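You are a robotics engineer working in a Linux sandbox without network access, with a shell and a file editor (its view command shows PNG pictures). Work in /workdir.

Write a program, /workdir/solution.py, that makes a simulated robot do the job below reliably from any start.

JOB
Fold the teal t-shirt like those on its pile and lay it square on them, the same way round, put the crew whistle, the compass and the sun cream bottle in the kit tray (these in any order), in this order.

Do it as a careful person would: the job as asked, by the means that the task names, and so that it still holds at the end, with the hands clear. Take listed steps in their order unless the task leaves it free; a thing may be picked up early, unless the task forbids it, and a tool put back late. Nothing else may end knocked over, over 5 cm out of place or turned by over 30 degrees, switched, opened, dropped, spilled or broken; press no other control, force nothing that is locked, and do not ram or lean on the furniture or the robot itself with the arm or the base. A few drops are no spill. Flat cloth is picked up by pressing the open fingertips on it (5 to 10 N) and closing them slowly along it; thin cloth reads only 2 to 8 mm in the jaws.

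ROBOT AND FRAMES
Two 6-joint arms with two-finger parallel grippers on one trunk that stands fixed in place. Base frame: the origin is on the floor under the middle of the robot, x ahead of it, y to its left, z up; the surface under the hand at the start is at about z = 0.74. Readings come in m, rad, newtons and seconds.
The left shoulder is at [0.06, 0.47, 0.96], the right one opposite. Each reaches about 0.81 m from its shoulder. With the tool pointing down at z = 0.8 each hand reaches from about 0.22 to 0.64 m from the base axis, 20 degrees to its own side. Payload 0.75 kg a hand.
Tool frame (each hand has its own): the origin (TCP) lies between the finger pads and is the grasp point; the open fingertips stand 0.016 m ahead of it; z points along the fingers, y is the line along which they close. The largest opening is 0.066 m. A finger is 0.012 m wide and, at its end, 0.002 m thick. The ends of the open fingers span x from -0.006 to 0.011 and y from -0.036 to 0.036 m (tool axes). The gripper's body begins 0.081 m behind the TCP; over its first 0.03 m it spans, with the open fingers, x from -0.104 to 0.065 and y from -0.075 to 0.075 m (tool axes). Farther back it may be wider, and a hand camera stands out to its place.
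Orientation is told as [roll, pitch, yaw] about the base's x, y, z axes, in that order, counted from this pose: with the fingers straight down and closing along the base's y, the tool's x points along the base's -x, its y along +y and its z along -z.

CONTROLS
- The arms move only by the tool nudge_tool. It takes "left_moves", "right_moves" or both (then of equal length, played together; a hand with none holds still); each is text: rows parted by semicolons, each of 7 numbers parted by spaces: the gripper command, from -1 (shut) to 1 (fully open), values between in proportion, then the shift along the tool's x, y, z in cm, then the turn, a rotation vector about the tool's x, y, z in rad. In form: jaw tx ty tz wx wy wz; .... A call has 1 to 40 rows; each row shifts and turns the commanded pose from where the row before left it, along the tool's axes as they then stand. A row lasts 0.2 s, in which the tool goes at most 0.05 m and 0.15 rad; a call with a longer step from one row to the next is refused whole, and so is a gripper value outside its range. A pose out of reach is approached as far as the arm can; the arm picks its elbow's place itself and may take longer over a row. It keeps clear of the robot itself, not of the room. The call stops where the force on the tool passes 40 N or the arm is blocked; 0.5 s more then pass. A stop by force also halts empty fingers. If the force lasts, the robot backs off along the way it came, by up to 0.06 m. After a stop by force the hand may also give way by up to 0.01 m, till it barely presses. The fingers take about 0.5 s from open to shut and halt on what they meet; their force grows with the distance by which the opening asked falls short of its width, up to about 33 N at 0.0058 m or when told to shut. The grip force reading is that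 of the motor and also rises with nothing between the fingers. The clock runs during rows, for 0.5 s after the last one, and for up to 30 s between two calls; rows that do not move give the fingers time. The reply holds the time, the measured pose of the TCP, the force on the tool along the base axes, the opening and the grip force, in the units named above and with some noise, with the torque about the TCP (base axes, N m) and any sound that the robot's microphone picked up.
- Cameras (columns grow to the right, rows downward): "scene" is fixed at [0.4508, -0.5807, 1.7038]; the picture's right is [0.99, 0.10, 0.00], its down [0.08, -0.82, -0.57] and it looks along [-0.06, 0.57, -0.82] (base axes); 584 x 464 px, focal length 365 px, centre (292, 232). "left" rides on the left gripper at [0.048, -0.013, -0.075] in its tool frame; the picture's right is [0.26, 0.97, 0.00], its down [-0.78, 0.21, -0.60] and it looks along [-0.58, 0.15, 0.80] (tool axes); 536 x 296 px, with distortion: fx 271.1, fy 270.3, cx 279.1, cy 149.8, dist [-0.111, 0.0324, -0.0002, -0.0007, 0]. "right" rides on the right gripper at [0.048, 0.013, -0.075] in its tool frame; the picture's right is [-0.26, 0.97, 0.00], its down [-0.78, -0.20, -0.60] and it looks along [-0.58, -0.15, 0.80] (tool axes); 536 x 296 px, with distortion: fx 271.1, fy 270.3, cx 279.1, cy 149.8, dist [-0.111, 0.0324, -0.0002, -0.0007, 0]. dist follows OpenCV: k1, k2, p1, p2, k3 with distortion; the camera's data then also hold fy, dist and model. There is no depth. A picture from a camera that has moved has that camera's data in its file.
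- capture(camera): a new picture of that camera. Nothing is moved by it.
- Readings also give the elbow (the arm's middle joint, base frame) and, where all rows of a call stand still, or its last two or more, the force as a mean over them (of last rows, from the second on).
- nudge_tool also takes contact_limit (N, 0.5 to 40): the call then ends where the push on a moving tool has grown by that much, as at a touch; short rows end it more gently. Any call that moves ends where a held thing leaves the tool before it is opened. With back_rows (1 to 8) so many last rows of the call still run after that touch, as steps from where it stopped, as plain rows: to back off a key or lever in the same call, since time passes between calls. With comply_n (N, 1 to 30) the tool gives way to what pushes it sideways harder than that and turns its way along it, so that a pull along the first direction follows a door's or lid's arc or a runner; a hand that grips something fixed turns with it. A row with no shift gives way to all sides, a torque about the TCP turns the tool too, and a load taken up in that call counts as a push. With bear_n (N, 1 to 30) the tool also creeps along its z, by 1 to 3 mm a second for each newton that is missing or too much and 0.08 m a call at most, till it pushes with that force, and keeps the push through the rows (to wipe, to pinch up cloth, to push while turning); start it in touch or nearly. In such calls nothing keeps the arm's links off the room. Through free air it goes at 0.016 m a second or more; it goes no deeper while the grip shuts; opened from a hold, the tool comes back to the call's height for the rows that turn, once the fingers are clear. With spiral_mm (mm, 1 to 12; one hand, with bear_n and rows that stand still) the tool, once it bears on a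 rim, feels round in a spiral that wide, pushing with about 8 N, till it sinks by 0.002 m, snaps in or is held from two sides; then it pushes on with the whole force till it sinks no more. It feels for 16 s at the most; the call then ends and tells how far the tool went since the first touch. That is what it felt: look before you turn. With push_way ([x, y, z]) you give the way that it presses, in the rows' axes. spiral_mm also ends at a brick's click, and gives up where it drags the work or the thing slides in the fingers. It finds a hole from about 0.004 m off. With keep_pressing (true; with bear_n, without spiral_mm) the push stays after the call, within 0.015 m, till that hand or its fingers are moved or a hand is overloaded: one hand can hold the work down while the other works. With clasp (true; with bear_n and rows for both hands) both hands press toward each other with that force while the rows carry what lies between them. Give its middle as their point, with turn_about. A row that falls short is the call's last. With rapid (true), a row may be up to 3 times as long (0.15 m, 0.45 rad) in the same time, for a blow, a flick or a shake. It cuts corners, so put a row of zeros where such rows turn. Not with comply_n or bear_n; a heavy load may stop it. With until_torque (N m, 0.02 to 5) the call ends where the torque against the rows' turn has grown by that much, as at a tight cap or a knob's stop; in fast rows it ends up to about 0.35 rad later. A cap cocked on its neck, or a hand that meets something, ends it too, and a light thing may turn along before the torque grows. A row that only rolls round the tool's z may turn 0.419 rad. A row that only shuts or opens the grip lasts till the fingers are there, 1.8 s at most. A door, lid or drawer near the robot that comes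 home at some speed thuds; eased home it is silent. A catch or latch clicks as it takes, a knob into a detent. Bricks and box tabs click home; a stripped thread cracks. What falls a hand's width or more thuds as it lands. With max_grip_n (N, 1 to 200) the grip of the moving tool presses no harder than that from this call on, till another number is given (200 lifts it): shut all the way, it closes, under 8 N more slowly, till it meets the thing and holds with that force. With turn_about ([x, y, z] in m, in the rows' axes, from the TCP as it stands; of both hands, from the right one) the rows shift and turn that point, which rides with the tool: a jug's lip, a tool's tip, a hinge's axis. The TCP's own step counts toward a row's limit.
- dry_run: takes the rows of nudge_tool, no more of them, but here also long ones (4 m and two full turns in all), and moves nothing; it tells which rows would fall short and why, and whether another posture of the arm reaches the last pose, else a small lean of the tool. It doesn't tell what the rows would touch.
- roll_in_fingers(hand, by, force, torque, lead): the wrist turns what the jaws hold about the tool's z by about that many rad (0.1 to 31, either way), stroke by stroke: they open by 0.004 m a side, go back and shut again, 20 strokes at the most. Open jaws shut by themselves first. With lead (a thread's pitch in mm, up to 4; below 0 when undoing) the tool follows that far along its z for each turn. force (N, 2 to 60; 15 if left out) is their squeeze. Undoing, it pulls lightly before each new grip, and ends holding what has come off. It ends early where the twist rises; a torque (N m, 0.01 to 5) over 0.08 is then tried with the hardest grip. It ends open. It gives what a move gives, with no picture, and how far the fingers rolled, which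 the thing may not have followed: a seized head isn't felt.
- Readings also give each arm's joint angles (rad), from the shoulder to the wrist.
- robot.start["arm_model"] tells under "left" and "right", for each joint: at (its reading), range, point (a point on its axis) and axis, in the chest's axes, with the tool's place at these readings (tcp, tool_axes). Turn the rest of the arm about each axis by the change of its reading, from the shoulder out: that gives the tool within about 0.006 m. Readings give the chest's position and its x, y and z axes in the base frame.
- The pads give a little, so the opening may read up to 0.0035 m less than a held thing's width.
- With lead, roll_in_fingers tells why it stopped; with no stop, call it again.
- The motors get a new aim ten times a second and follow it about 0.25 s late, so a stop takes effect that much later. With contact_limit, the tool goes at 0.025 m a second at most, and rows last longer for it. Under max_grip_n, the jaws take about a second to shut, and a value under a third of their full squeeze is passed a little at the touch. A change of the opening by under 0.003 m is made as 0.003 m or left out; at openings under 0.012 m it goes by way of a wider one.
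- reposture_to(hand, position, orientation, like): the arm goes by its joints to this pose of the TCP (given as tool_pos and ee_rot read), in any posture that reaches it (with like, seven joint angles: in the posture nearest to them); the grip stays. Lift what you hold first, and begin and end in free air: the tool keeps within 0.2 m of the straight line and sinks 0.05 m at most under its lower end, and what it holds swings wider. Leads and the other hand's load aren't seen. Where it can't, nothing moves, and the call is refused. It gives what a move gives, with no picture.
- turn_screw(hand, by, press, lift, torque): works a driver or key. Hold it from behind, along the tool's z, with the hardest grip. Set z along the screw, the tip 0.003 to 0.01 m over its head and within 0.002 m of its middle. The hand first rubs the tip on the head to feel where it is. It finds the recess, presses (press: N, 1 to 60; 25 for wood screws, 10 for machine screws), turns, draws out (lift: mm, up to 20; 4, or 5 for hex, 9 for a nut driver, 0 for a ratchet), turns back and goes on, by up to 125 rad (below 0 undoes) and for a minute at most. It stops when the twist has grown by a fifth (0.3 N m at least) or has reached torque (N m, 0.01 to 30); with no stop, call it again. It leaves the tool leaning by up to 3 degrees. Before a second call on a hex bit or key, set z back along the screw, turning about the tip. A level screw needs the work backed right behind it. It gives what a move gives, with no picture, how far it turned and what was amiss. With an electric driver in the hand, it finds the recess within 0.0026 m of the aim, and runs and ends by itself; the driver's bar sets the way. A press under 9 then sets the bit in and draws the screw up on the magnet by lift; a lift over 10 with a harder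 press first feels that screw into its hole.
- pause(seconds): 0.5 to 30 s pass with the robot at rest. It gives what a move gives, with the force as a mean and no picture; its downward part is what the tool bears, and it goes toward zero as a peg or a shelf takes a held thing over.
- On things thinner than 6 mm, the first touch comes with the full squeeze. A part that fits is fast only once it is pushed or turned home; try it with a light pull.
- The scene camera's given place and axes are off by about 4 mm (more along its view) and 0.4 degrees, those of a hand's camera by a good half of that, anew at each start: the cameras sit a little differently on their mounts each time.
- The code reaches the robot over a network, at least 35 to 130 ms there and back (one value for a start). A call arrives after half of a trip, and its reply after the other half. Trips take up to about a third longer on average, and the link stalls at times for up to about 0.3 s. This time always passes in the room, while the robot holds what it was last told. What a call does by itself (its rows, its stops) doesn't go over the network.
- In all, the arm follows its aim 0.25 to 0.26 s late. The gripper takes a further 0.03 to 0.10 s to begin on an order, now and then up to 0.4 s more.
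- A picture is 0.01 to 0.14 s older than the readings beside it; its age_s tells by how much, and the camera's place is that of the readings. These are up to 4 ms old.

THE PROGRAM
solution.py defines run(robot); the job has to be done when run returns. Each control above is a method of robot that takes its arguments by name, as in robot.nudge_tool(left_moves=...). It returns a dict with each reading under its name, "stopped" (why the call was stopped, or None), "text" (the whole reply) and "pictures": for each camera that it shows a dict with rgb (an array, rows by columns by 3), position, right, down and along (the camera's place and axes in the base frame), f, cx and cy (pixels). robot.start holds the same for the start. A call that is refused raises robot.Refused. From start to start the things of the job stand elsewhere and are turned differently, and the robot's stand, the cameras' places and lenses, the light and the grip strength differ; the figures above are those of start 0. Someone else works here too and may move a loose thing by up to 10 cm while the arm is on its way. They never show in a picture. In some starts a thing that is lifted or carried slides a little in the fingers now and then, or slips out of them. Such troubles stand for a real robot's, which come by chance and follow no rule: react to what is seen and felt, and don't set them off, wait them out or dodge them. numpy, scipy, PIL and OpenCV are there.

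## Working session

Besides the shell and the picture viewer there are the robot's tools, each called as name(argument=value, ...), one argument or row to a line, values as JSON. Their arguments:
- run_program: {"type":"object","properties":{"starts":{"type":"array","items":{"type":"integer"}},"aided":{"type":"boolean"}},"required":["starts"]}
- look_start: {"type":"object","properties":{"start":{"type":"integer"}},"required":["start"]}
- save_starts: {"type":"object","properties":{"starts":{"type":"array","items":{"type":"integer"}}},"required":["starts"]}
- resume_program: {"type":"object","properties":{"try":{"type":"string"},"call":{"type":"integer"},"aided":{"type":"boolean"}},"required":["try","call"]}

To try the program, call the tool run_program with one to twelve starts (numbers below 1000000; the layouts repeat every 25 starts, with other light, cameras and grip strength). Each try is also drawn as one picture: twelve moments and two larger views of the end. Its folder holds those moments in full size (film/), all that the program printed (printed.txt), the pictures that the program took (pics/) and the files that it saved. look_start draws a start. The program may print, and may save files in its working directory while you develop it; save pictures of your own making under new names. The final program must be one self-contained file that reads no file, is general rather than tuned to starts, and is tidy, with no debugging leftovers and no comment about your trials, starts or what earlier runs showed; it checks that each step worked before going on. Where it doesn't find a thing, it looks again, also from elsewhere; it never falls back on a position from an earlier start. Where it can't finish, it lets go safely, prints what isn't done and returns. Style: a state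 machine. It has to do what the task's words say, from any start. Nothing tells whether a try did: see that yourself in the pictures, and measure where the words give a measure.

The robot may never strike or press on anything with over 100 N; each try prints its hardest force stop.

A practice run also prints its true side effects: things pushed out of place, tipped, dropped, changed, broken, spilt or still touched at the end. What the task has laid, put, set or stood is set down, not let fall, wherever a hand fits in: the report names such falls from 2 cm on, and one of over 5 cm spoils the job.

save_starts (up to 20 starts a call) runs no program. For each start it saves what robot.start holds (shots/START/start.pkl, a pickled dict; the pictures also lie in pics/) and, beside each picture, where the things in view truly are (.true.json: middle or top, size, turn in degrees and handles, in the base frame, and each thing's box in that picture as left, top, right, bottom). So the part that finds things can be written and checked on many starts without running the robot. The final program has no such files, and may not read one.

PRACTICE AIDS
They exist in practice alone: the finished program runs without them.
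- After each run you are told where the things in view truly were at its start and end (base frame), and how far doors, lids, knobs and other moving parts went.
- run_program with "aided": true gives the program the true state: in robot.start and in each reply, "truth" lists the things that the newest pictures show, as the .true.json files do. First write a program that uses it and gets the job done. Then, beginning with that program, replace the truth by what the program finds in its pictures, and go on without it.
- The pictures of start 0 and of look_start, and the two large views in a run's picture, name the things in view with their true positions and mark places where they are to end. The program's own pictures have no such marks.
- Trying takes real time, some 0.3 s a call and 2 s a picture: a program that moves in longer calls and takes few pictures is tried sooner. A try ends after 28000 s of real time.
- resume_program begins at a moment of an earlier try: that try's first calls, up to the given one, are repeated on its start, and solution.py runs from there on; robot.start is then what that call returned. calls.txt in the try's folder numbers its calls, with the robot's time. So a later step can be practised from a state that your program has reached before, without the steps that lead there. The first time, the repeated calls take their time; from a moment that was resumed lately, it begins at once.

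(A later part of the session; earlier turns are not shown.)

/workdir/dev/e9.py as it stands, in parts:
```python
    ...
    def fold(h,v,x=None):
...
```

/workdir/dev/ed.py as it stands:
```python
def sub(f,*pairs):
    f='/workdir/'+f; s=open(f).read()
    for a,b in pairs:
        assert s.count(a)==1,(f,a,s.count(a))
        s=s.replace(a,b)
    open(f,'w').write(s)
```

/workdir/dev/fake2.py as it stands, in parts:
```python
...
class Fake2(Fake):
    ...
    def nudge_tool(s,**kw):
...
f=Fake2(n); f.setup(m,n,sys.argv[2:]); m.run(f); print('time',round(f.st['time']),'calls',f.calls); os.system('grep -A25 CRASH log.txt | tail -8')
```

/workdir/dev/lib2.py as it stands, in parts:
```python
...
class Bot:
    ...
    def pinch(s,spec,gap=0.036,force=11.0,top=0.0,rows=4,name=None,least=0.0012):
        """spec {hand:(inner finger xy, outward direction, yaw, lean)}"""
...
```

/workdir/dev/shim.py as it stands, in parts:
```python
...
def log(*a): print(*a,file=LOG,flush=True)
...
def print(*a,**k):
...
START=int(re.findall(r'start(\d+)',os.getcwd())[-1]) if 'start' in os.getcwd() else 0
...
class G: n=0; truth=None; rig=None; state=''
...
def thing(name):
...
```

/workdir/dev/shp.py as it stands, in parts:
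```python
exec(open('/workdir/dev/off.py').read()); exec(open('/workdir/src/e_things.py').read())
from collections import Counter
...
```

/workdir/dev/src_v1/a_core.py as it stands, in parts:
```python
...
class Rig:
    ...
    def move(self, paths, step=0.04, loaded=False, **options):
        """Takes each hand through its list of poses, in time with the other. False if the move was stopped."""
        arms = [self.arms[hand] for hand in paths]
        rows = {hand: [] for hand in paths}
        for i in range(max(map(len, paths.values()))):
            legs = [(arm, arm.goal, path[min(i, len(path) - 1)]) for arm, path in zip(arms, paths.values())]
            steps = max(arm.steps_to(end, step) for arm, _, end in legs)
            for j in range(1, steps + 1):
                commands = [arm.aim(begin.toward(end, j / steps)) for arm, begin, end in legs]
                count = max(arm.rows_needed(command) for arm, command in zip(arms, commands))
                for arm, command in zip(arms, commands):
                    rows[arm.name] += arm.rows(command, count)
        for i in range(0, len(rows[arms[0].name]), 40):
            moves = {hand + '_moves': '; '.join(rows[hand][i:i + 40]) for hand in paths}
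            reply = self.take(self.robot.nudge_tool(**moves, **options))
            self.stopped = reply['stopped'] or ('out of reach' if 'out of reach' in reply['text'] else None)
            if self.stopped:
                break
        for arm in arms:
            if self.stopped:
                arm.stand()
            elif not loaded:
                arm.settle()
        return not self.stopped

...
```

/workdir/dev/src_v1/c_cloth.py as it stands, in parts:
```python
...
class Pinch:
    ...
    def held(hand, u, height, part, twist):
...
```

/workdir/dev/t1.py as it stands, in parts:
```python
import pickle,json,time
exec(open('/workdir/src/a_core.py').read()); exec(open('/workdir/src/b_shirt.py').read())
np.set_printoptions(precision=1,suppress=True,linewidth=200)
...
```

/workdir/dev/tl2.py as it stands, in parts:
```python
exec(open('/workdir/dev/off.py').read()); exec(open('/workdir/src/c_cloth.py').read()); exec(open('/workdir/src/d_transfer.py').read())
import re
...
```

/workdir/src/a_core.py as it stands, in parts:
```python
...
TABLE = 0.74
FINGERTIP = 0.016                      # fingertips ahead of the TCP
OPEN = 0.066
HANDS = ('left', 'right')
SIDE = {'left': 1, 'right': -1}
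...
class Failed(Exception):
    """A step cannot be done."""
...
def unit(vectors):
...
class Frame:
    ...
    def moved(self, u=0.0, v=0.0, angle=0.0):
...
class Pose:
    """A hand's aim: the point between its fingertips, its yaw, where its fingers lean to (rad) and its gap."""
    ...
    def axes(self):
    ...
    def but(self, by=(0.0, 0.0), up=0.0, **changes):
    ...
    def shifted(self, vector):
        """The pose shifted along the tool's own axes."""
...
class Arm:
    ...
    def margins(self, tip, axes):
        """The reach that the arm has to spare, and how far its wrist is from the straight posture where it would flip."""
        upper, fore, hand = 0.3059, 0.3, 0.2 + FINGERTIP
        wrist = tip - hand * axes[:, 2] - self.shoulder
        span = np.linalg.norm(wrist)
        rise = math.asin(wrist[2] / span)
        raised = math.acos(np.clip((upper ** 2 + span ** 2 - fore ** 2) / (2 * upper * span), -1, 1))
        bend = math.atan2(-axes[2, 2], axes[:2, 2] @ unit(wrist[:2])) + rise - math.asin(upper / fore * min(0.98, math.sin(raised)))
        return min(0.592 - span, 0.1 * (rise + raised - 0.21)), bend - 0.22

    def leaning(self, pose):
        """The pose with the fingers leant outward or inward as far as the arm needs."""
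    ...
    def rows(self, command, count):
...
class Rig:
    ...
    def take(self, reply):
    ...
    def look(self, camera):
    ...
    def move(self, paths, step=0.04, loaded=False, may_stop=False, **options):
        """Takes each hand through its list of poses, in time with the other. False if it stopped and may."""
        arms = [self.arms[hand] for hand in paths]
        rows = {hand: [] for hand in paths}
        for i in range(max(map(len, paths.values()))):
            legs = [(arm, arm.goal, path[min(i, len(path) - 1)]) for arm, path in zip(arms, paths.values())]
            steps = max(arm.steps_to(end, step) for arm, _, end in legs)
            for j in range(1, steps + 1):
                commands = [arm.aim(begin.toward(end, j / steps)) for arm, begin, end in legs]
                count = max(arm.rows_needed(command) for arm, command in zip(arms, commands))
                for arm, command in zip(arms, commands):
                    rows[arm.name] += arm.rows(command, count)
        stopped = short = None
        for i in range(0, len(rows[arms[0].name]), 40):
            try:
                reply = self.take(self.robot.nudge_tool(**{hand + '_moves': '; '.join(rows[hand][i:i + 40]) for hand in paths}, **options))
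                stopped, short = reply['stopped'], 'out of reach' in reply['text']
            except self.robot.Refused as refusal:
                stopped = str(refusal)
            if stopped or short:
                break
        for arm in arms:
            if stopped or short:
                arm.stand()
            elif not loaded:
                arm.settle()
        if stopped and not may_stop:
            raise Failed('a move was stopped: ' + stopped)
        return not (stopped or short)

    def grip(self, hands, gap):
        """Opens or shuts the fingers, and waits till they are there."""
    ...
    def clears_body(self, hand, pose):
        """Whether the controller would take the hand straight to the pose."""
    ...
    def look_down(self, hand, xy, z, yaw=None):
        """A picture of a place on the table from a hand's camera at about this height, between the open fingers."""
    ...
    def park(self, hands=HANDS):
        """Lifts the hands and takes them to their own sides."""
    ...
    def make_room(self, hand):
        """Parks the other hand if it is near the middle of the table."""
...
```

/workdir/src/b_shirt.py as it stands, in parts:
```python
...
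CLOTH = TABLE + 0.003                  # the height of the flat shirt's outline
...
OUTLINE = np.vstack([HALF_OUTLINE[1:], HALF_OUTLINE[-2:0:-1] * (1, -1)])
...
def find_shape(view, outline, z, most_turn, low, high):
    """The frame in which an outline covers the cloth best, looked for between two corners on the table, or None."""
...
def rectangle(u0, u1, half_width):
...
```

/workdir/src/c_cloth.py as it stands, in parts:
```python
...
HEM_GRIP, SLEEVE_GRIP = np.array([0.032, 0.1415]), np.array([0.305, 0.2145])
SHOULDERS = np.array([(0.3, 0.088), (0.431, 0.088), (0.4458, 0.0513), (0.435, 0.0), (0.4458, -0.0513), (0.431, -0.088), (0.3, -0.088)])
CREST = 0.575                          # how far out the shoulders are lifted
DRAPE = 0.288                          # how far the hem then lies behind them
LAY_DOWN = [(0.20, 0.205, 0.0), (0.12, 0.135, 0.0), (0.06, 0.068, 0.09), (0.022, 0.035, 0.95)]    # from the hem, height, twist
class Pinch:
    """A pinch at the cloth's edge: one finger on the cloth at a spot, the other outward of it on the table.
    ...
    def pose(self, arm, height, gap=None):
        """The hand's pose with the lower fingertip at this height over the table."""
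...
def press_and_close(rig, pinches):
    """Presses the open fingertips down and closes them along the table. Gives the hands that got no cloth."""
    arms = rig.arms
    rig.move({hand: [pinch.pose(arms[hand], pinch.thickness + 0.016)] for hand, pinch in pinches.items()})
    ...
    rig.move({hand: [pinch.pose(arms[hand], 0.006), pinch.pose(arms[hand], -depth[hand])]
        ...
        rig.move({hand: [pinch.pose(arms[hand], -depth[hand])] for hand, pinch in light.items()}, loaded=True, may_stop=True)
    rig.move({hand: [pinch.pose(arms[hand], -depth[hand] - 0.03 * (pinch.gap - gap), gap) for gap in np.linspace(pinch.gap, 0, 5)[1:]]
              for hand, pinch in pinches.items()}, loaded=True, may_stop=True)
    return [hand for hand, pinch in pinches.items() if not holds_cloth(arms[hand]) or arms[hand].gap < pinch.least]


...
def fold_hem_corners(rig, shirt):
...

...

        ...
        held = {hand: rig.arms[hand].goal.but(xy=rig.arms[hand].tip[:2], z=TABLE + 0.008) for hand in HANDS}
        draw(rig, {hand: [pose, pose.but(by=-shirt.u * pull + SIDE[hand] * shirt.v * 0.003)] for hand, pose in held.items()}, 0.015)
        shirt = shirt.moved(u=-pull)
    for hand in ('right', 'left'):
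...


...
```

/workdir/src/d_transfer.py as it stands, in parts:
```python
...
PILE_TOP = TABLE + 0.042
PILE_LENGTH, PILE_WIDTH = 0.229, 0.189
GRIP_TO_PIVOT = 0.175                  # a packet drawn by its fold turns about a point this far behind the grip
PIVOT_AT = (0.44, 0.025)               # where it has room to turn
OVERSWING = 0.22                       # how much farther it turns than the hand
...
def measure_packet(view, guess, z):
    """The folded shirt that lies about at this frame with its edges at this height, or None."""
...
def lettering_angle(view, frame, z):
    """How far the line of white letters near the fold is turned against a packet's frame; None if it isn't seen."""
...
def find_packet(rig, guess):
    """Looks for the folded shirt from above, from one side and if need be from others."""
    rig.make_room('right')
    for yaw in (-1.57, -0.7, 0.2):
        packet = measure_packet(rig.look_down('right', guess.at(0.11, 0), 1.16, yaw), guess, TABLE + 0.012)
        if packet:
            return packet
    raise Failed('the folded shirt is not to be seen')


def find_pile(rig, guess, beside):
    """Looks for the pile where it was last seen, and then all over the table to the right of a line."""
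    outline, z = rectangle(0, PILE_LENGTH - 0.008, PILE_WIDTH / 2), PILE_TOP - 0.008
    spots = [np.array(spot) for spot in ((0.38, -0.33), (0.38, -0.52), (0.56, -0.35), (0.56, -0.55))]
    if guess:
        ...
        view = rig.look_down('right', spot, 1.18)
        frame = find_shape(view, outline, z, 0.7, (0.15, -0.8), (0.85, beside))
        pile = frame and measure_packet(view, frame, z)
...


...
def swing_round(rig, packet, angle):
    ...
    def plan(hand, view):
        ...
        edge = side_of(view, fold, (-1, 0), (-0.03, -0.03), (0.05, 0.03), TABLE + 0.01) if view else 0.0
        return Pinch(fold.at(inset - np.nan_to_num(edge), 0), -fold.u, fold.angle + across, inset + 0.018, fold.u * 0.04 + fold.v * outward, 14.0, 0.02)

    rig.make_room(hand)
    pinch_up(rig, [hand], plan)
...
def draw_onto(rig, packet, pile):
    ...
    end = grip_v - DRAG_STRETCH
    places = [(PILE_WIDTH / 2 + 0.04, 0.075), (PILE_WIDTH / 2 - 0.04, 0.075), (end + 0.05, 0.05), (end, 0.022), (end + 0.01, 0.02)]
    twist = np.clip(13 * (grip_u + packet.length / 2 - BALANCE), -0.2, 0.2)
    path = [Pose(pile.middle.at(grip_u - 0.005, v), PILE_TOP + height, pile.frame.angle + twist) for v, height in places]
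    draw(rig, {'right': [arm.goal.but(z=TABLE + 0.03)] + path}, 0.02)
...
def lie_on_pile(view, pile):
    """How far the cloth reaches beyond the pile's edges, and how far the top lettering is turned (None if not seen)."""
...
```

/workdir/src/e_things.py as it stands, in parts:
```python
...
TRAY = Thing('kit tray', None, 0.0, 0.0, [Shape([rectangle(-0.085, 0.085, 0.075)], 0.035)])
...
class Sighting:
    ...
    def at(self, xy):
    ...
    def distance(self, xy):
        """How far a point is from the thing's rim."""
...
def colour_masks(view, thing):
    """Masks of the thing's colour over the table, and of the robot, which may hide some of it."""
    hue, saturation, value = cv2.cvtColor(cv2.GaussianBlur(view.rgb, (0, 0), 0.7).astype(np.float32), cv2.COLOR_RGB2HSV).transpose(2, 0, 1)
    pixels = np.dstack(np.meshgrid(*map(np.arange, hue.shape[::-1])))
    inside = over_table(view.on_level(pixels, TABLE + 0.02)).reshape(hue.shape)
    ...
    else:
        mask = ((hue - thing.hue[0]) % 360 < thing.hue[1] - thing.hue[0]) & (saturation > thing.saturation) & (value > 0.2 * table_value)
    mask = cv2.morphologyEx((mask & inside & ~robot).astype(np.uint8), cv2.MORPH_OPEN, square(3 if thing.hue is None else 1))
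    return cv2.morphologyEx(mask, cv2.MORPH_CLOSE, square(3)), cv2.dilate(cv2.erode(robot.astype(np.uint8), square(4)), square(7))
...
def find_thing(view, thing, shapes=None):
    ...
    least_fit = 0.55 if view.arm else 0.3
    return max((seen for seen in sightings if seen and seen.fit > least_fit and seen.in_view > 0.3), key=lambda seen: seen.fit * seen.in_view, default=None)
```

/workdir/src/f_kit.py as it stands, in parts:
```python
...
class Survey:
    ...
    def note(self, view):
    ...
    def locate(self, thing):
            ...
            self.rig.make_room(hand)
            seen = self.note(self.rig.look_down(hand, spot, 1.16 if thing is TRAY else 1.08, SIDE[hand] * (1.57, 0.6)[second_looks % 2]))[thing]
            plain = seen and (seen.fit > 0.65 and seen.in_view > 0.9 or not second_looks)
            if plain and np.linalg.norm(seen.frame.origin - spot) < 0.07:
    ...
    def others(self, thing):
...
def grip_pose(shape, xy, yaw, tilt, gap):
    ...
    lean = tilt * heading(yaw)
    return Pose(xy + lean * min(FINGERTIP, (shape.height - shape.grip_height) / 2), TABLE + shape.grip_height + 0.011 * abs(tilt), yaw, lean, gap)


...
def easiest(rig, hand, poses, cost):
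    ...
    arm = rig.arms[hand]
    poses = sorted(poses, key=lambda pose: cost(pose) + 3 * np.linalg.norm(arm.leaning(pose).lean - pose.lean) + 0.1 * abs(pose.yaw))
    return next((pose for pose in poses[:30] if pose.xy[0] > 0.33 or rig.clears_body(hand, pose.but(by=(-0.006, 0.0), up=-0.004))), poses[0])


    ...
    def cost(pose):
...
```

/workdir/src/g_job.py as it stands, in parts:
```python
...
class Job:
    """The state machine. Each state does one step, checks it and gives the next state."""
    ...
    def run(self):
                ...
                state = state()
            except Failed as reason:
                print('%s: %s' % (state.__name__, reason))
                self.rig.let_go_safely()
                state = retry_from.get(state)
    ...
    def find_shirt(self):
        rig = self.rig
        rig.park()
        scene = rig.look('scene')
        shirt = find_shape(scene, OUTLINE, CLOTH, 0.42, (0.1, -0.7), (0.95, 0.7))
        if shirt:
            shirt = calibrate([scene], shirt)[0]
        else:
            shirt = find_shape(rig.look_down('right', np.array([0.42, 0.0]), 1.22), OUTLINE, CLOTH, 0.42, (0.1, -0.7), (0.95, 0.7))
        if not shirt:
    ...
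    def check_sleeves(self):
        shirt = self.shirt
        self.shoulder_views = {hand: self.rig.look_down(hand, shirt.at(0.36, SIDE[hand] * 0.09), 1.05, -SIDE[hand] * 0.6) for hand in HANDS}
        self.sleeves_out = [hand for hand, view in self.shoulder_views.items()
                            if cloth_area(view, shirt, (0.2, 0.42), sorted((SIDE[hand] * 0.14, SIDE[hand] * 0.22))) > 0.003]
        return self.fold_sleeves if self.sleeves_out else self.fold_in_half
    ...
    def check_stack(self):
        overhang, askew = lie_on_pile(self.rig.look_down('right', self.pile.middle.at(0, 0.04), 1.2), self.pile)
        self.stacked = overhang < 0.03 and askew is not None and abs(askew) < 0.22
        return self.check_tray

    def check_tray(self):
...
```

```bash
cd /workdir && python - <<'E'
import sys; sys.path.insert(0,'dev')
from ed import sub
sub('src/a_core.py',
("""        bend = math.atan2(-axes[2, 2], axes[:2, 2] @ unit(wrist[:2])) + rise - math.asin(upper / fore * min(0.98, math.sin(raised)))
""","""        fore_dip = math.asin(upper / fore * min(0.98, math.sin(raised))) - rise
        bend = math.atan2(-axes[2, 2], axes[:2, 2] @ unit(wrist[:2])) - fore_dip
"""),
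("""            try:
                reply = self.take(self.robot.nudge_tool(**{hand + '_moves': '; '.join(rows[hand][i:i + 40]) for hand in paths}, **options))
""","""            moves = {hand + '_moves': '; '.join(rows[hand][i:i + 40]) for hand in paths}
            try:
                reply = self.take(self.robot.nudge_tool(**moves, **options))
"""))
sub('src/c_cloth.py',
("""SHOULDERS = np.array([(0.3, 0.088), (0.431, 0.088), (0.4458, 0.0513), (0.435, 0.0), (0.4458, -0.0513), (0.431, -0.088), (0.3, -0.088)])
""","""SHOULDERS = np.array([(0.3, 0.088), (0.431, 0.088), (0.4458, 0.0513), (0.435, 0.0),
                      (0.4458, -0.0513), (0.431, -0.088), (0.3, -0.088)])
"""),
("""    rig.move({hand: [pinch.pose(arms[hand], -depth[hand] - 0.03 * (pinch.gap - gap), gap) for gap in np.linspace(pinch.gap, 0, 5)[1:]]
""","""    rig.move({hand: [pinch.pose(arms[hand], -depth[hand] - 0.03 * (pinch.gap - gap), gap)
                     for gap in np.linspace(pinch.gap, 0, 5)[1:]]
"""),
("""        draw(rig, {hand: [pose, pose.but(by=-shirt.u * pull + SIDE[hand] * shirt.v * 0.003)] for hand, pose in held.items()}, 0.015)
""","""        drawn = {hand: pose.but(by=-shirt.u * pull + SIDE[hand] * shirt.v * 0.003) for hand, pose in held.items()}
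        draw(rig, {hand: [held[hand], drawn[hand]] for hand in HANDS}, 0.015)
"""))
sub('src/d_transfer.py',
("""PILE_LENGTH, PILE_WIDTH = 0.229, 0.189
""","""PILE_LENGTH, PILE_WIDTH = 0.229, 0.189
FOLDED = rectangle(0, PILE_LENGTH - 0.008, PILE_WIDTH / 2)     # a folded shirt's outline, from its fold
"""),
("""    \"\"\"Looks for the folded shirt from above, from one side and if need be from others.\"\"\"
    rig.make_room('right')
    for yaw in (-1.57, -0.7, 0.2):
        packet = measure_packet(rig.look_down('right', guess.at(0.11, 0), 1.16, yaw), guess, TABLE + 0.012)
        if packet:
            return packet
""","""    \"\"\"Looks for the folded shirt where it should lie, and then round about there and from other sides.\"\"\"
    z = TABLE + 0.012
    rig.make_room('right')
    for yaw in (-1.57, -0.7, 0.2, -1.57):
        middle = guess.at(0.11, 0)
        view = rig.look_down('right', middle, 1.16, yaw)
        packet = measure_packet(view, guess, z)
        if packet:
            return packet
        frame = find_shape(view, FOLDED, z, math.pi / 2, middle - 0.23, middle + 0.23)
        if frame:
            lettered = lettering_angle(view, frame.moved(u=0.02), z + 0.01) is not None
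            guess = frame if lettered else frame.moved(u=0.22, angle=math.pi)
"""),
("""    outline, z = rectangle(0, PILE_LENGTH - 0.008, PILE_WIDTH / 2), PILE_TOP - 0.008
""","""    z = PILE_TOP - 0.008
"""),
("find_shape(view, outline, z, 0.7,","find_shape(view, FOLDED, z, 0.7,"),
("""        return Pinch(fold.at(inset - np.nan_to_num(edge), 0), -fold.u, fold.angle + across, inset + 0.018, fold.u * 0.04 + fold.v * outward, 14.0, 0.02)
""","""        return Pinch(fold.at(inset - np.nan_to_num(edge), 0), -fold.u, fold.angle + across, inset + 0.018,
                     fold.u * 0.04 + fold.v * outward, force=14.0, thickness=0.02)
"""),
("""    places = [(PILE_WIDTH / 2 + 0.04, 0.075), (PILE_WIDTH / 2 - 0.04, 0.075), (end + 0.05, 0.05), (end, 0.022), (end + 0.01, 0.02)]
""","""    places = [(PILE_WIDTH / 2 + 0.04, 0.075), (PILE_WIDTH / 2 - 0.04, 0.075),
              (end + 0.05, 0.05), (end, 0.022), (end + 0.01, 0.02)]
"""))
sub('src/e_things.py',
("""    hue, saturation, value = cv2.cvtColor(cv2.GaussianBlur(view.rgb, (0, 0), 0.7).astype(np.float32), cv2.COLOR_RGB2HSV).transpose(2, 0, 1)
""","""    smooth = cv2.GaussianBlur(view.rgb, (0, 0), 0.7).astype(np.float32)
    hue, saturation, value = cv2.cvtColor(smooth, cv2.COLOR_RGB2HSV).transpose(2, 0, 1)
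"""),
("""        mask = ((hue - thing.hue[0]) % 360 < thing.hue[1] - thing.hue[0]) & (saturation > thing.saturation) & (value > 0.2 * table_value)
""","""        low, high = thing.hue
        mask = ((hue - low) % 360 < high - low) & (saturation > thing.saturation) & (value > 0.2 * table_value)
"""),
("""    return max((seen for seen in sightings if seen and seen.fit > least_fit and seen.in_view > 0.3), key=lambda seen: seen.fit * seen.in_view, default=None)
""","""    sightings = [seen for seen in sightings if seen and seen.fit > least_fit and seen.in_view > 0.3]
    return max(sightings, key=lambda seen: seen.fit * seen.in_view, default=None)
"""))
sub('src/f_kit.py',
("""            seen = self.note(self.rig.look_down(hand, spot, 1.16 if thing is TRAY else 1.08, SIDE[hand] * (1.57, 0.6)[second_looks % 2]))[thing]
""","""            yaw = SIDE[hand] * (1.57, 0.6)[second_looks % 2]
            seen = self.note(self.rig.look_down(hand, spot, 1.16 if thing is TRAY else 1.08, yaw))[thing]
"""),
("""    return Pose(xy + lean * min(FINGERTIP, (shape.height - shape.grip_height) / 2), TABLE + shape.grip_height + 0.011 * abs(tilt), yaw, lean, gap)
""","""    beyond = lean * min(FINGERTIP, (shape.height - shape.grip_height) / 2)
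    return Pose(xy + beyond, TABLE + shape.grip_height + 0.011 * abs(tilt), yaw, lean, gap)
"""),
("""    poses = sorted(poses, key=lambda pose: cost(pose) + 3 * np.linalg.norm(arm.leaning(pose).lean - pose.lean) + 0.1 * abs(pose.yaw))
    return next((pose for pose in poses[:30] if pose.xy[0] > 0.33 or rig.clears_body(hand, pose.but(by=(-0.006, 0.0), up=-0.004))), poses[0])
""","""
    def whole_cost(pose):
        return cost(pose) + 3 * np.linalg.norm(arm.leaning(pose).lean - pose.lean) + 0.1 * abs(pose.yaw)

    def clear(pose):
        return pose.xy[0] > 0.33 or rig.clears_body(hand, pose.but(by=(-0.006, 0.0), up=-0.004))

    poses = sorted(poses, key=whole_cost)
    return next(filter(clear, poses[:30]), poses[0])
"""))
sub('src/g_job.py',
("""            except Failed as reason:
                print('%s: %s' % (state.__name__, reason))
""","""            except Exception as reason:
                print('%s: %s' % (state.__name__, reason))
"""),
("""        rig = self.rig
        rig.park()
        scene = rig.look('scene')
        shirt = find_shape(scene, OUTLINE, CLOTH, 0.42, (0.1, -0.7), (0.95, 0.7))
""","""        rig, sought = self.rig, (OUTLINE, CLOTH, 0.42, (0.1, -0.7), (0.95, 0.7))
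        rig.park()
        scene = rig.look('scene')
        shirt = find_shape(scene, *sought)
"""),
("1.22), OUTLINE, CLOTH, 0.42, (0.1, -0.7), (0.95, 0.7))","1.22), *sought)"),
("""        self.shoulder_views = {hand: self.rig.look_down(hand, shirt.at(0.36, SIDE[hand] * 0.09), 1.05, -SIDE[hand] * 0.6) for hand in HANDS}
""","""        self.shoulder_views = {hand: self.rig.look_down(hand, shirt.at(0.36, SIDE[hand] * 0.09), 1.05, -SIDE[hand] * 0.6)
                               for hand in HANDS}
"""),
("""        overhang, askew = lie_on_pile(self.rig.look_down('right', self.pile.middle.at(0, 0.04), 1.2), self.pile)
        self.stacked = overhang < 0.03 and askew is not None and abs(askew) < 0.22
        return self.check_tray
""","""        for yaw in (-1.57, -0.7):
            overhang, askew = lie_on_pile(self.rig.look_down('right', self.pile.middle.at(0, 0.04), 1.2, yaw), self.pile)
            self.stacked = overhang < 0.03 and askew is not None and abs(askew) < 0.22
            if self.stacked:
                break
        if overhang > 0.06:
            raise Failed('the shirt has not come onto the pile')
        return self.check_tray
"""))
E
cat > dev/full.py <<'E'
# faked troubles, to exercise the recovery
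FAULTS={616:('whistle',0,0.2,(0.0,0.9)),617:('whistle',0,0.15,(0.0,-0.9)),600:('bottle',0,0.7,(0.7,0)),601:('bottle',0,0.85,(0,0.7)),602:('bottle',0,0.5,(0.0,-0.8)),
        613:('compass',0,0.3,(0.0,0.9))}
SWING={600:0.3,601:0.55,602:0.8,613:0.45}; GUESS={616:(0.07,0.06,0.3),617:(-0.05,-0.08,-0.5)}
_jcarry=Job.carry; COUNT=Counter()
def jcarry(self,via,poses):
    key=self.thing.name.split()[-1]; n=COUNT[key]; COUNT[key]+=1; f=FAULTS.get(START); rig=self.rig; arm=rig.arms[self.hand]
    if f and f[:2]==(key,n):
        end=min(poses,key=lambda p:abs(p.yaw-arm.goal.yaw)); route=[arm.goal.xy]+via+[end.xy]; P=np.vstack([np.linspace(a,b,100) for a,b in zip(route,route[1:])])
        p=min(P,key=self.tray.distance) if f[2]=='rim' else P[int(f[2]*len(P))]; up=0.04 if f[2]=='rim' or self.tray.distance(p)<0.07 else 0.025
        rig.move({self.hand:[arm.goal.but(up=up)]+[arm.goal.but(up=up,xy=v) for v in via]+[arm.goal.but(up=up,xy=p),arm.goal.but(up=up,xy=p,lean=f[3])]},step=0.025)
        rig.grip([self.hand],OPEN); rig.move({self.hand:[arm.goal.shifted((0,0,-0.09))]}); log('FAULT',key,p)
        self.survey.seen[self.thing]=self.seen.at(p); raise Failed('faked slip')
    return _jcarry(self,via,poses)
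Job.carry=jcarry
_draw=draw
def draw(rig,paths,step):
    if G.state=='swing' and START in SWING:
        part=SWING.pop(START); _draw(rig,{h:p[:int(len(p)*part)] for h,p in paths.items()},step); rig.grip(list(paths),0.03); log('FAULT swing'); raise Failed('faked cloth slip')
    return _draw(rig,paths,step)
_fp=find_packet
def find_packet(rig,guess):
    if START in GUESS: guess=guess.moved(*GUESS[START]); log('FAULT guess')
    return _fp(rig,guess)
E
bash build.sh full && python dev/fake2.py 3 slip move 2>&1 | tail -12; awk 'length>130{print FILENAME":"FNR": "length}' src/*.py
```

```text
pick_up: the compass is no longer where it was
put_in_tray: a move was stopped: slipped
  set compass [0.014 0.051] z 0.005
  set whistle [ 0.003 -0.024] z -0.003
  set sun cream bottle [-0.15  -0.367] z 0.011
  set sun cream bottle [-0.037  0.003] z 0.031
Not done: the t-shirt is not folded square onto its pile
time 289 calls 181
```

run_program(
  starts=[600,601,602,613,616,617],
  aided=true,
)

```text
start 600: the program ran to its end; ended at 177 s after 100 calls; force stops 0; side effects: none; picture: runs/040_start600/film.png
truly, at the start (base frame, m): teal t-shirt middle [0.461, 0.05, 0.742], its own corners (two of the hem, then the upper outer ends) [[0.229, -0.117, 0.742], [0.23, 0.216, 0.742], [0.576, 0.302, 0.743], [0.576, -0.203, 0.743]], the middle of its top edge [0.664, 0.05, 0.742], 100% lying open; crew whistle middle [0.371, 0.589, 0.75], turned -113.0 degrees; kit tray top [0.376, 0.354, 0.744], turned -97.0 degrees; compass middle [0.272, 0.612, 0.749], turned 41.0 degrees; sun cream bottle middle [0.575, -0.424, 0.783], turned 8.0 degrees; kit tray middle [0.376, 0.354, 0.757], turned -97.0 degrees; folded teal t-shirt middle [0.389, -0.347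, 0.771], turned -77.0 degrees; folded teal t-shirt middle [0.387, -0.338, 0.75], turned -79.0 degrees
truly, at the end (base frame, m): teal t-shirt middle [0.391, -0.292, 0.782], its own corners (two of the hem, then the upper outer ends) [[0.345, -0.188, 0.75], [0.373, -0.166, 0.752], [0.345, -0.21, 0.749], [0.342, -0.314, 0.783]], the middle of its top edge [0.286, -0.36, 0.783], 35% lying open; crew whistle middle [0.371, 0.589, 0.75], turned -113.0 degrees; kit tray top [0.372, 0.364, 0.744], turned -93.0 degrees; compass middle [0.272, 0.612, 0.749], turned 41.0 degrees; sun cream bottle middle [0.575, -0.424, 0.783], turned 8.0 degrees; folded teal t-shirt middle [0.389, -0.347, 0.771], turned -77.0 degrees; kit tray middle [0.372, 0.364, 0.757], turned -93.0 degrees; folded teal t-shirt middle [0.387, -0.338, 0.75], turned -79.0 degrees
swing: faked cloth slip
check_stack: the shirt has not come onto the pile
Not done: the t-shirt is not folded square onto its pile; the compass is not in the kit tray; the whistle is not in the kit tray; the sun cream bottle is not in the kit tray

start 601: the program ran to its end; ended at 486 s after 371 calls; force stops 1, the hardest at 40 N; side effects: none; picture: runs/040_start601/film.png
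truly, at the start (base frame, m): teal t-shirt middle [0.461, 0.05, 0.742], its own corners (two of the hem, then the upper outer ends) [[0.229, -0.117, 0.742], [0.23, 0.216, 0.742], [0.576, 0.302, 0.743], [0.576, -0.203, 0.743]], the middle of its top edge [0.664, 0.05, 0.742], 100% lying open; crew whistle middle [0.237, 0.548, 0.75], turned -21.0 degrees; kit tray top [0.319, 0.339, 0.744], turned -88.0 degrees; compass middle [0.388, 0.487, 0.749], turned 152.0 degrees; sun cream bottle middle [0.611, -0.25, 0.783], turned -87.0 degrees; kit tray middle [0.319, 0.339, 0.757], turned -88.0 degrees; folded teal t-shirt middle [0.337, -0.302, 0.771], turned -91.0 degrees; folded teal t-shirt middle [0.336, -0.301, 0.75], turned -94.0 degrees
truly, at the end (base frame, m): teal t-shirt middle [0.499, 0.119, 0.756], its own corners (two of the hem, then the upper outer ends) [[0.486, 0.031, 0.756], [0.457, 0.049, 0.75], [0.483, 0.072, 0.751], [0.451, 0.113, 0.753]], the middle of its top edge [0.373, 0.143, 0.751], 26% lying open; crew whistle middle [0.237, 0.548, 0.75], turned -21.0 degrees; kit tray top [0.319, 0.339, 0.744], turned -88.0 degrees; compass middle [0.388, 0.487, 0.749], turned 152.0 degrees; sun cream bottle middle [0.611, -0.25, 0.783], turned -87.0 degrees; kit tray middle [0.319, 0.339, 0.757], turned -88.0 degrees; folded teal t-shirt middle [0.337, -0.302, 0.771], turned -91.0 degrees; folded teal t-shirt middle [0.336, -0.301, 0.75], turned -94.0 degrees
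swing: faked cloth slip
swing: the cloth could not be pinched
swing: the cloth could not be pinched
swing: the cloth could not be pinched
swing: the cloth could not be pinched
swing: the cloth could not be pinched
swing: the cloth could not be pinched
swing: the cloth slipped from the fingers
check_packet: tried too often
Not done: the t-shirt is not folded square onto its pile; the compass is not in the kit tray; the whistle is not in the kit tray; the sun cream bottle is not in the kit tray

start 602: the program ran to its end; ended at 344 s after 195 calls; force stops 1, the hardest at 40 N; side effects: none; picture: runs/040_start602/film.png
truly, at the start (base frame, m): teal t-shirt middle [0.461, 0.05, 0.742], its own corners (two of the hem, then the upper outer ends) [[0.229, -0.117, 0.742], [0.23, 0.216, 0.742], [0.576, 0.302, 0.743], [0.576, -0.203, 0.743]], the middle of its top edge [0.664, 0.05, 0.742], 100% lying open; crew whistle middle [0.455, 0.477, 0.75], turned 179.0 degrees; kit tray top [0.309, 0.404, 0.744], turned -83.0 degrees; compass middle [0.462, 0.535, 0.749], turned -172.0 degrees; sun cream bottle middle [0.626, -0.336, 0.783], turned 150.0 degrees; kit tray middle [0.309, 0.404, 0.757], turned -83.0 degrees; folded teal t-shirt middle [0.367, -0.329, 0.771], turned -104.0 degrees; folded teal t-shirt middle [0.365, -0.327, 0.75], turned -107.0 degrees
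truly, at the end (base frame, m): teal t-shirt middle [0.375, -0.335, 0.794], its own corners (two of the hem, then the upper outer ends) [[0.371, -0.268, 0.79], [0.406, -0.263, 0.791], [0.363, -0.311, 0.79], [0.417, -0.293, 0.797]], the middle of its top edge [0.285, -0.232, 0.795], 28% lying open; crew whistle middle [0.334, 0.366, 0.754], turned -176.0 degrees; kit tray top [0.309, 0.403, 0.744], turned -83.0 degrees; compass middle [0.326, 0.431, 0.753], turned 147.0 degrees; sun cream bottle middle [0.272, 0.406, 0.758], turned -175.0 degrees; kit tray middle [0.309, 0.403, 0.757], turned -83.0 degrees; folded teal t-shirt middle [0.367, -0.329, 0.771], turned -104.0 degrees; folded teal t-shirt middle [0.365, -0.327, 0.75], turned -107.0 degrees
swing: faked cloth slip
pass_on: faked slip
The job is done.

start 613: the program ran to its end; ended at 334 s after 204 calls; force stops 2, the hardest at 40 N; side effects: none; picture: runs/040_start613/film.png
truly, at the start (base frame, m): teal t-shirt middle [0.461, 0.05, 0.742], its own corners (two of the hem, then the upper outer ends) [[0.23, -0.117, 0.742], [0.23, 0.216, 0.742], [0.576, 0.302, 0.743], [0.576, -0.202, 0.743]], the middle of its top edge [0.664, 0.05, 0.742], 100% lying open; crew whistle middle [0.334, 0.594, 0.75], turned 42.0 degrees; kit tray top [0.311, 0.379, 0.744], turned -75.0 degrees; compass middle [0.535, 0.376, 0.749], turned -84.0 degrees; sun cream bottle middle [0.542, -0.271, 0.783], turned 34.0 degrees; kit tray middle [0.311, 0.379, 0.757], turned -75.0 degrees; folded teal t-shirt middle [0.364, -0.298, 0.771], turned -81.0 degrees; folded teal t-shirt middle [0.364, -0.29, 0.75], turned -84.0 degrees
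truly, at the end (base frame, m): teal t-shirt middle [0.355, -0.273, 0.798], its own corners (two of the hem, then the upper outer ends) [[0.412, -0.358, 0.796], [0.373, -0.384, 0.796], [0.238, -0.229, 0.787], [0.401, -0.282, 0.791]], the middle of its top edge [0.369, -0.389, 0.8], 25% lying open; crew whistle middle [0.344, 0.352, 0.754], turned 18.0 degrees; kit tray top [0.311, 0.379, 0.744], turned -75.0 degrees; compass middle [0.321, 0.411, 0.753], turned -94.0 degrees; sun cream bottle middle [0.276, 0.371, 0.787], turned 15.0 degrees; kit tray middle [0.311, 0.379, 0.757], turned -75.0 degrees; folded teal t-shirt middle [0.365, -0.302, 0.771], turned -81.0 degrees
swing: faked cloth slip
put_in_tray: faked slip
Not done: the t-shirt is not folded square onto its pile

start 616: the program ran to its end; ended at 268 s after 155 calls; force stops 0; side effects: none; picture: runs/040_start616/film.png
truly, at the start (base frame, m): teal t-shirt middle [0.461, 0.05, 0.742], its own corners (two of the hem, then the upper outer ends) [[0.229, -0.117, 0.742], [0.23, 0.216, 0.742], [0.576, 0.302, 0.743], [0.576, -0.203, 0.743]], the middle of its top edge [0.664, 0.05, 0.742], 100% lying open; crew whistle middle [0.445, 0.491, 0.75], turned 101.0 degrees; kit tray top [0.326, 0.359, 0.744], turned -89.0 degrees; compass middle [0.356, 0.561, 0.749], turned 14.0 degrees; sun cream bottle middle [0.609, -0.232, 0.783], turned -132.0 degrees; kit tray middle [0.326, 0.359, 0.757], turned -89.0 degrees; folded teal t-shirt middle [0.424, -0.339, 0.771], turned -75.0 degrees; folded teal t-shirt middle [0.422, -0.33, 0.75], turned -78.0 degrees
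truly, at the end (base frame, m): teal t-shirt middle [0.421, -0.343, 0.794], its own corners (two of the hem, then the upper outer ends) [[0.358, -0.394, 0.791], [0.338, -0.339, 0.791], [0.38, -0.356, 0.786], [0.389, -0.319, 0.796]], the middle of its top edge [0.315, -0.386, 0.775], 29% lying open; crew whistle middle [0.344, 0.325, 0.755], turned 179.0 degrees; kit tray top [0.326, 0.359, 0.744], turned -89.0 degrees; compass middle [0.342, 0.391, 0.753], turned -76.0 degrees; sun cream bottle middle [0.291, 0.363, 0.787], turned -180.0 degrees; kit tray middle [0.326, 0.359, 0.757], turned -89.0 degrees; folded teal t-shirt middle [0.424, -0.339, 0.771], turned -75.0 degrees; folded teal t-shirt middle [0.422, -0.33, 0.75], turned -78.0 degrees
put_in_tray: faked slip
The job is done.

start 617: the program ran to its end; ended at 338 s after 196 calls; force stops 0; side effects: none; picture: runs/040_start617/film.png
truly, at the start (base frame, m): teal t-shirt middle [0.461, 0.05, 0.742], its own corners (two of the hem, then the upper outer ends) [[0.23, -0.117, 0.742], [0.23, 0.216, 0.742], [0.576, 0.302, 0.743], [0.576, -0.202, 0.743]], the middle of its top edge [0.664, 0.05, 0.742], 100% lying open; crew whistle middle [0.526, 0.451, 0.75], turned 164.0 degrees; kit tray top [0.316, 0.355, 0.744], turned -83.0 degrees; compass middle [0.292, 0.576, 0.749], turned -165.0 degrees; sun cream bottle middle [0.54, -0.305, 0.783], turned -29.0 degrees; kit tray middle [0.316, 0.355, 0.757], turned -83.0 degrees; folded teal t-shirt middle [0.348, -0.291, 0.771], turned -93.0 degrees; folded teal t-shirt middle [0.347, -0.29, 0.75], turned -95.0 degrees
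truly, at the end (base frame, m): teal t-shirt middle [0.336, -0.29, 0.795], its own corners (two of the hem, then the upper outer ends) [[0.415, -0.259, 0.792], [0.413, -0.316, 0.796], [0.388, -0.258, 0.791], [0.367, -0.328, 0.796]], the middle of its top edge [0.448, -0.29, 0.789], 27% lying open; crew whistle middle [0.325, 0.404, 0.754], turned 162.0 degrees; kit tray top [0.314, 0.444, 0.744], turned -104.0 degrees; compass middle [0.34, 0.464, 0.753], turned 85.0 degrees; sun cream bottle middle [0.279, 0.463, 0.765], turned -87.0 degrees; kit tray middle [0.314, 0.444, 0.757], turned -104.0 degrees; folded teal t-shirt middle [0.348, -0.291, 0.771], turned -92.0 degrees; folded teal t-shirt middle [0.347, -0.29, 0.75], turned -95.0 degrees
put_in_tray: faked slip
put_in_tray: the sun cream bottle met something on its way down
pass_on: the sun cream bottle met something on its way down
The job is done.
```

```bash
cd /workdir && awk '/STATE check_stack/{f=1} f' runs/040_start617/log.txt | grep -v "^   pic\|find_thing .*kit tra.*fit=0.[0-6]" | cut -c1-170 | awk '/sun cream bottle tilt/{g=1} g' | head -120
```

```text
(no output)
```

View /workdir/runs/040_start617/film.png

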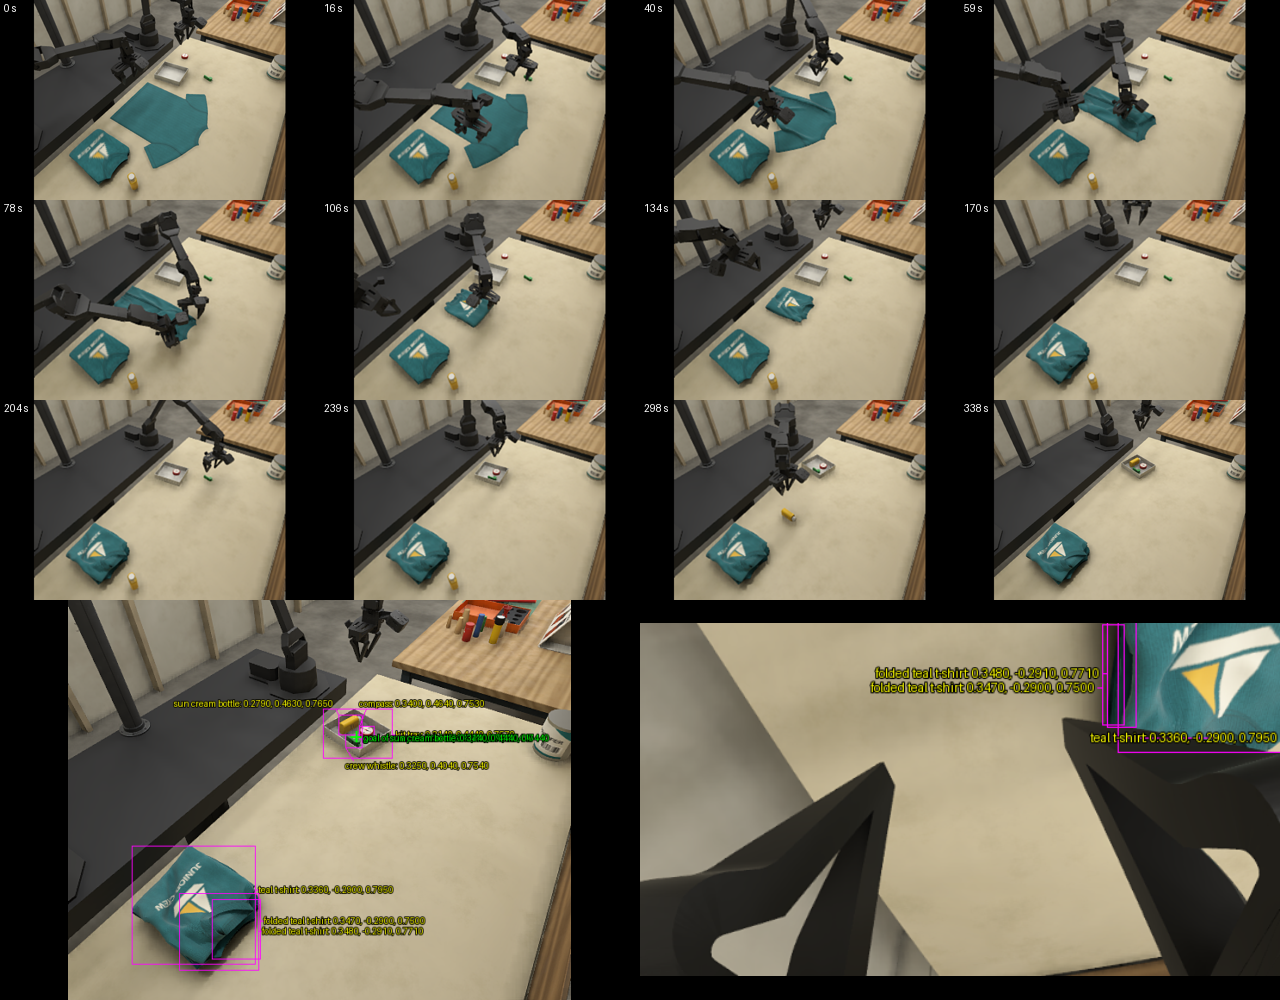

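```bash
cd /workdir && awk '/PICK sun cream/{f=1} f' runs/040_start617/log.txt | grep -v "^   pic" | cut -c1-170 | head -90
```

```text
STATE pass_on c144
move_held  c145 t=256/1600 r [0.399 0.002 0.792] e=[-1.  2. -3.] yaw=-0.4 tilt=0 F=[ 4.  6. -3.] gap=0.0271
      ! STOP stopped in row 2 (right hand): the force on the tool changed by as much as was asked; the commanded pose now lies on the row's line, as far along as t
move_held  c146 t=258/1603 r [ 0.401 -0.001  0.791] e=[ 1. -1. 16.] yaw=-0.4 tilt=0 F=[-2. -4. -0.] gap=0.0271
move_held  c147 t=260/1607 r [ 0.4   -0.     0.775] e=[ 0. -0.  0.] yaw=-0.4 tilt=0 F=[1. 1. 7.] gap=0.0271
set_down   c149 t=263/1611 r [ 0.4  -0.    0.92] e=[ 0. -0.  0.] yaw=-0.4 tilt=4 F=[8. 9. 1.] gap=0.0413
STATE check_tray c149
park       c150 t=266/1616 r [ 0.298 -0.496  0.979] e=[-2.  4. -1.] yaw=0.0 tilt=0 F=[5. 0. 0.] gap=0.0353
look_down  c151 t=268/1618 l [0.328 0.363 1.054] e=[ 0. -1. -6.] yaw=1.6 tilt=24 F=[-4.  2. -2.] gap=0.066
   find_thing check_tray_l4 kit tra (0.326,0.357,0.09) shape0 fit=0.96 view=1.00
   find_thing check_tray_l4 compass (0.344,0.388,0.00) shape0 fit=0.92 view=1.00
   find_thing check_tray_l4 whistle (0.368,0.325,3.14) shape0 fit=0.82 view=1.00
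STATE find_thing c152
look_down  c153 t=271/1625 l [0.399 0.011 0.98 ] e=[-1.  3.  0.] yaw=1.6 tilt=25 F=[-5.  6. -3.] gap=0.066
   find_thing find_thing_l3 sun cre (0.405,0.000,2.79) shape0 fit=0.96 view=1.00
STATE pick_up c154
pick_up    c155 t=275/1631 l [0.393 0.002 0.855] e=[-1. -2. -3.] yaw=-0.3 tilt=1 F=[ 2. -2.  2.] gap=0.066
   find_thing pick_up_l3 sun cre (0.401,-0.001,2.79) shape0 fit=0.82 view=1.00
pick_up    c157 t=276/1634 l [ 0.403 -0.001  0.821] e=[ 2. -0.  3.] yaw=-0.3 tilt=0 F=[-6.  9. -0.] gap=0.0521
pick_up    c158 t=277/1635 l [ 0.4   -0.001  0.774] e=[-1.  0. -1.] yaw=-0.3 tilt=0 F=[ 1. -2.  2.] gap=0.0521
STATE put_in_tray c159
move_held  c161 t=283/1644 l [0.287 0.35  0.826] e=[ 1. -4.  3.] yaw=0.1 tilt=0 F=[ 4. -2. -2.] gap=0.0271
      ! STOP stopped in row 5 (left hand): the force on the tool changed by as much as was asked; the commanded pose now lies on the row's line, as far along as th
move_held  c162 t=285/1649 l [0.285 0.357 0.807] e=[-1.  3. 28.] yaw=0.1 tilt=0 F=[ 1.  1. -2.] gap=0.0271
      ! STOP stopped in row 2 (left hand): the force on the tool changed by as much as was asked; the commanded pose now lies on the row's line, as far along as th
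move_held  c163 t=286/1651 l [0.287 0.356 0.806] e=[ 1.  3. 27.] yaw=0.1 tilt=0 F=[ 1. -0.  1.] gap=0.0271
move_held  c164 t=287/1653 l [0.284 0.353 0.823] e=[-2. -0.  0.] yaw=0.1 tilt=0 F=[-1.  1. -5.] gap=0.0271
SAID put_in_tray: the sun cream bottle met something on its way down
STATE pass_on c164
move_held  c165 t=291/1662 l [0.398 0.002 0.815] e=[-2.  2. -4.] yaw=0.0 tilt=0 F=[-7.  9. -1.] gap=0.0271
      ! STOP stopped in row 5 (left hand): the force on the tool changed by as much as was asked; the commanded pose now lies on the row's line, as far along as th
move_held  c166 t=293/1665 l [0.403 0.    0.811] e=[ 3.  0. 36.] yaw=0.0 tilt=0 F=[-1.  2. -1.] gap=0.0271
      ! STOP stopped in row 1 (left hand): the force on the tool changed by as much as was asked; the commanded pose now lies on the row's line, as far along as th
move_held  c167 t=294/1667 l [0.403 0.001 0.81 ] e=[ 3.  1. 35.] yaw=0.0 tilt=0 F=[ 1. -0.  1.] gap=0.0271
move_held  c168 t=295/1669 l [ 0.397 -0.001  0.817] e=[-3. -1. -2.] yaw=0.0 tilt=1 F=[-1.  2. -4.] gap=0.0271
SAID pass_on: the sun cream bottle met something on its way down
      ! STOP stopped in row 1 (left hand): the force on the tool changed by as much as was asked; the commanded pose now lies on the row's line, as far along as th
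let_go_saf c169 t=296/1671 l [ 0.398 -0.002  0.816] e=[ 1. -1. 68.] yaw=-0.0 tilt=0 F=[ 1.  1. -0.] gap=0.0271
let_go_saf c171 t=298/1674 l [ 0.398 -0.004  0.921] e=[ 0. -1.  1.] yaw=-0.0 tilt=5 F=[ 3. -4. -0.] gap=0.0389
let_go_saf c173 t=300/1678 r [ 0.294 -0.498  0.979] e=[0. 0. 0.] yaw=-0.0 tilt=0 F=[ 0. -0. -0.] gap=0.0472
STATE check_tray c173
look_down  c174 t=304/1684 l [0.326 0.365 1.061] e=[-1.  1.  1.] yaw=1.6 tilt=24 F=[ 4. -0.  1.] gap=0.066
   find_thing check_tray_l5 kit tra (0.323,0.448,2.88) shape0 fit=0.98 view=1.00
   find_thing check_tray_l5 compass (0.350,0.469,0.00) shape0 fit=0.97 view=1.00
   find_thing check_tray_l5 whistle (0.351,0.403,2.79) shape0 fit=0.81 view=1.00
look_down  c176 t=306/1687 l [0.333 0.451 1.058] e=[ 4.  0. -2.] yaw=0.6 tilt=25 F=[-4. -1. -3.] gap=0.066
   find_thing check_tray_l6 kit tra (0.325,0.446,2.88) shape0 fit=0.98 view=1.00
   find_thing check_tray_l6 compass (0.353,0.467,0.00) shape0 fit=0.94 view=1.00
   find_thing check_tray_l6 whistle (0.352,0.399,2.71) shape0 fit=0.80 view=1.00
STATE find_thing c177
look_down  c178 t=310/1694 l [0.396 0.008 0.98 ] e=[-2. -1. -0.] yaw=1.6 tilt=25 F=[-5.  6. -2.] gap=0.066
   find_thing find_thing_l4 sun cre (0.398,0.003,3.05) shape2 fit=0.96 view=1.00
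STATE pick_up c179
pick_up    c180 t=314/1701 l [0.384 0.004 0.827] e=[-2. -1. -1.] yaw=-0.1 tilt=0 F=[ 1. -2.  2.] gap=0.066
   find_thing pick_up_l4 sun cre (0.399,0.001,3.05) shape2 fit=0.94 view=0.99
pick_up    c182 t=315/1703 l [0.401 0.001 0.789] e=[ 2. -0.  1.] yaw=-0.1 tilt=0 F=[-7.  8.  1.] gap=0.0521
pick_up    c183 t=316/1705 l [0.398 0.002 0.748] e=[-1.  1. -2.] yaw=-0.1 tilt=0 F=[ 1. -1.  2.] gap=0.0521
STATE put_in_tray c184
move_held  c186 t=322/1720 l [0.285 0.454 0.8  ] e=[-1. -2.  2.] yaw=1.3 tilt=0 F=[ 4. -0. -2.] gap=0.0271
move_held  c187 t=325/1725 l [0.283 0.458 0.752] e=[-3.  2. -2.] yaw=1.3 tilt=1 F=[0. 1. 3.] gap=0.0271
set_down   c189 t=329/1730 l [0.29  0.455 0.923] e=[ 3. -1.  3.] yaw=1.3 tilt=1 F=[ 0.  1. -3.] gap=0.0413
STATE check_tray c189
look_down  c190 t=330/1732 l [0.326 0.455 1.056] e=[-1.  3. -4.] yaw=1.6 tilt=24 F=[-4. -2. -3.] gap=0.066
   find_thing check_tray_l7 kit tra (0.324,0.446,2.88) shape0 fit=0.98 view=1.00
   find_thing check_tray_l7 compass (0.352,0.466,0.00) shape0 fit=0.92 view=1.00
   find_thing check_tray_l7 whistle (0.352,0.400,2.79) shape0 fit=0.80 view=1.00
   find_thing check_tray_l7 sun cre (0.287,0.457,1.31) shape2 fit=0.91 view=1.00
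STATE find_thing c191
let_go_saf c193 t=332/1735 l [0.326 0.455 1.058] e=[ 0. -0.  1.] yaw=1.6 tilt=24 F=[-3. -1. -3.] gap=0.066
let_go_saf c195 t=334/1737 r [ 0.294 -0.499  0.979] e=[0. 0. 0.] yaw=-0.0 tilt=0 F=[ 0.  0. -0.] gap=0.0591
park       c196 t=338/1741 l [0.302 0.498 0.98 ] e=[ 2. -2.  0.] yaw=0.0 tilt=1 F=[-2.  1.  1.] gap=0.035
SAID The job is done.
```

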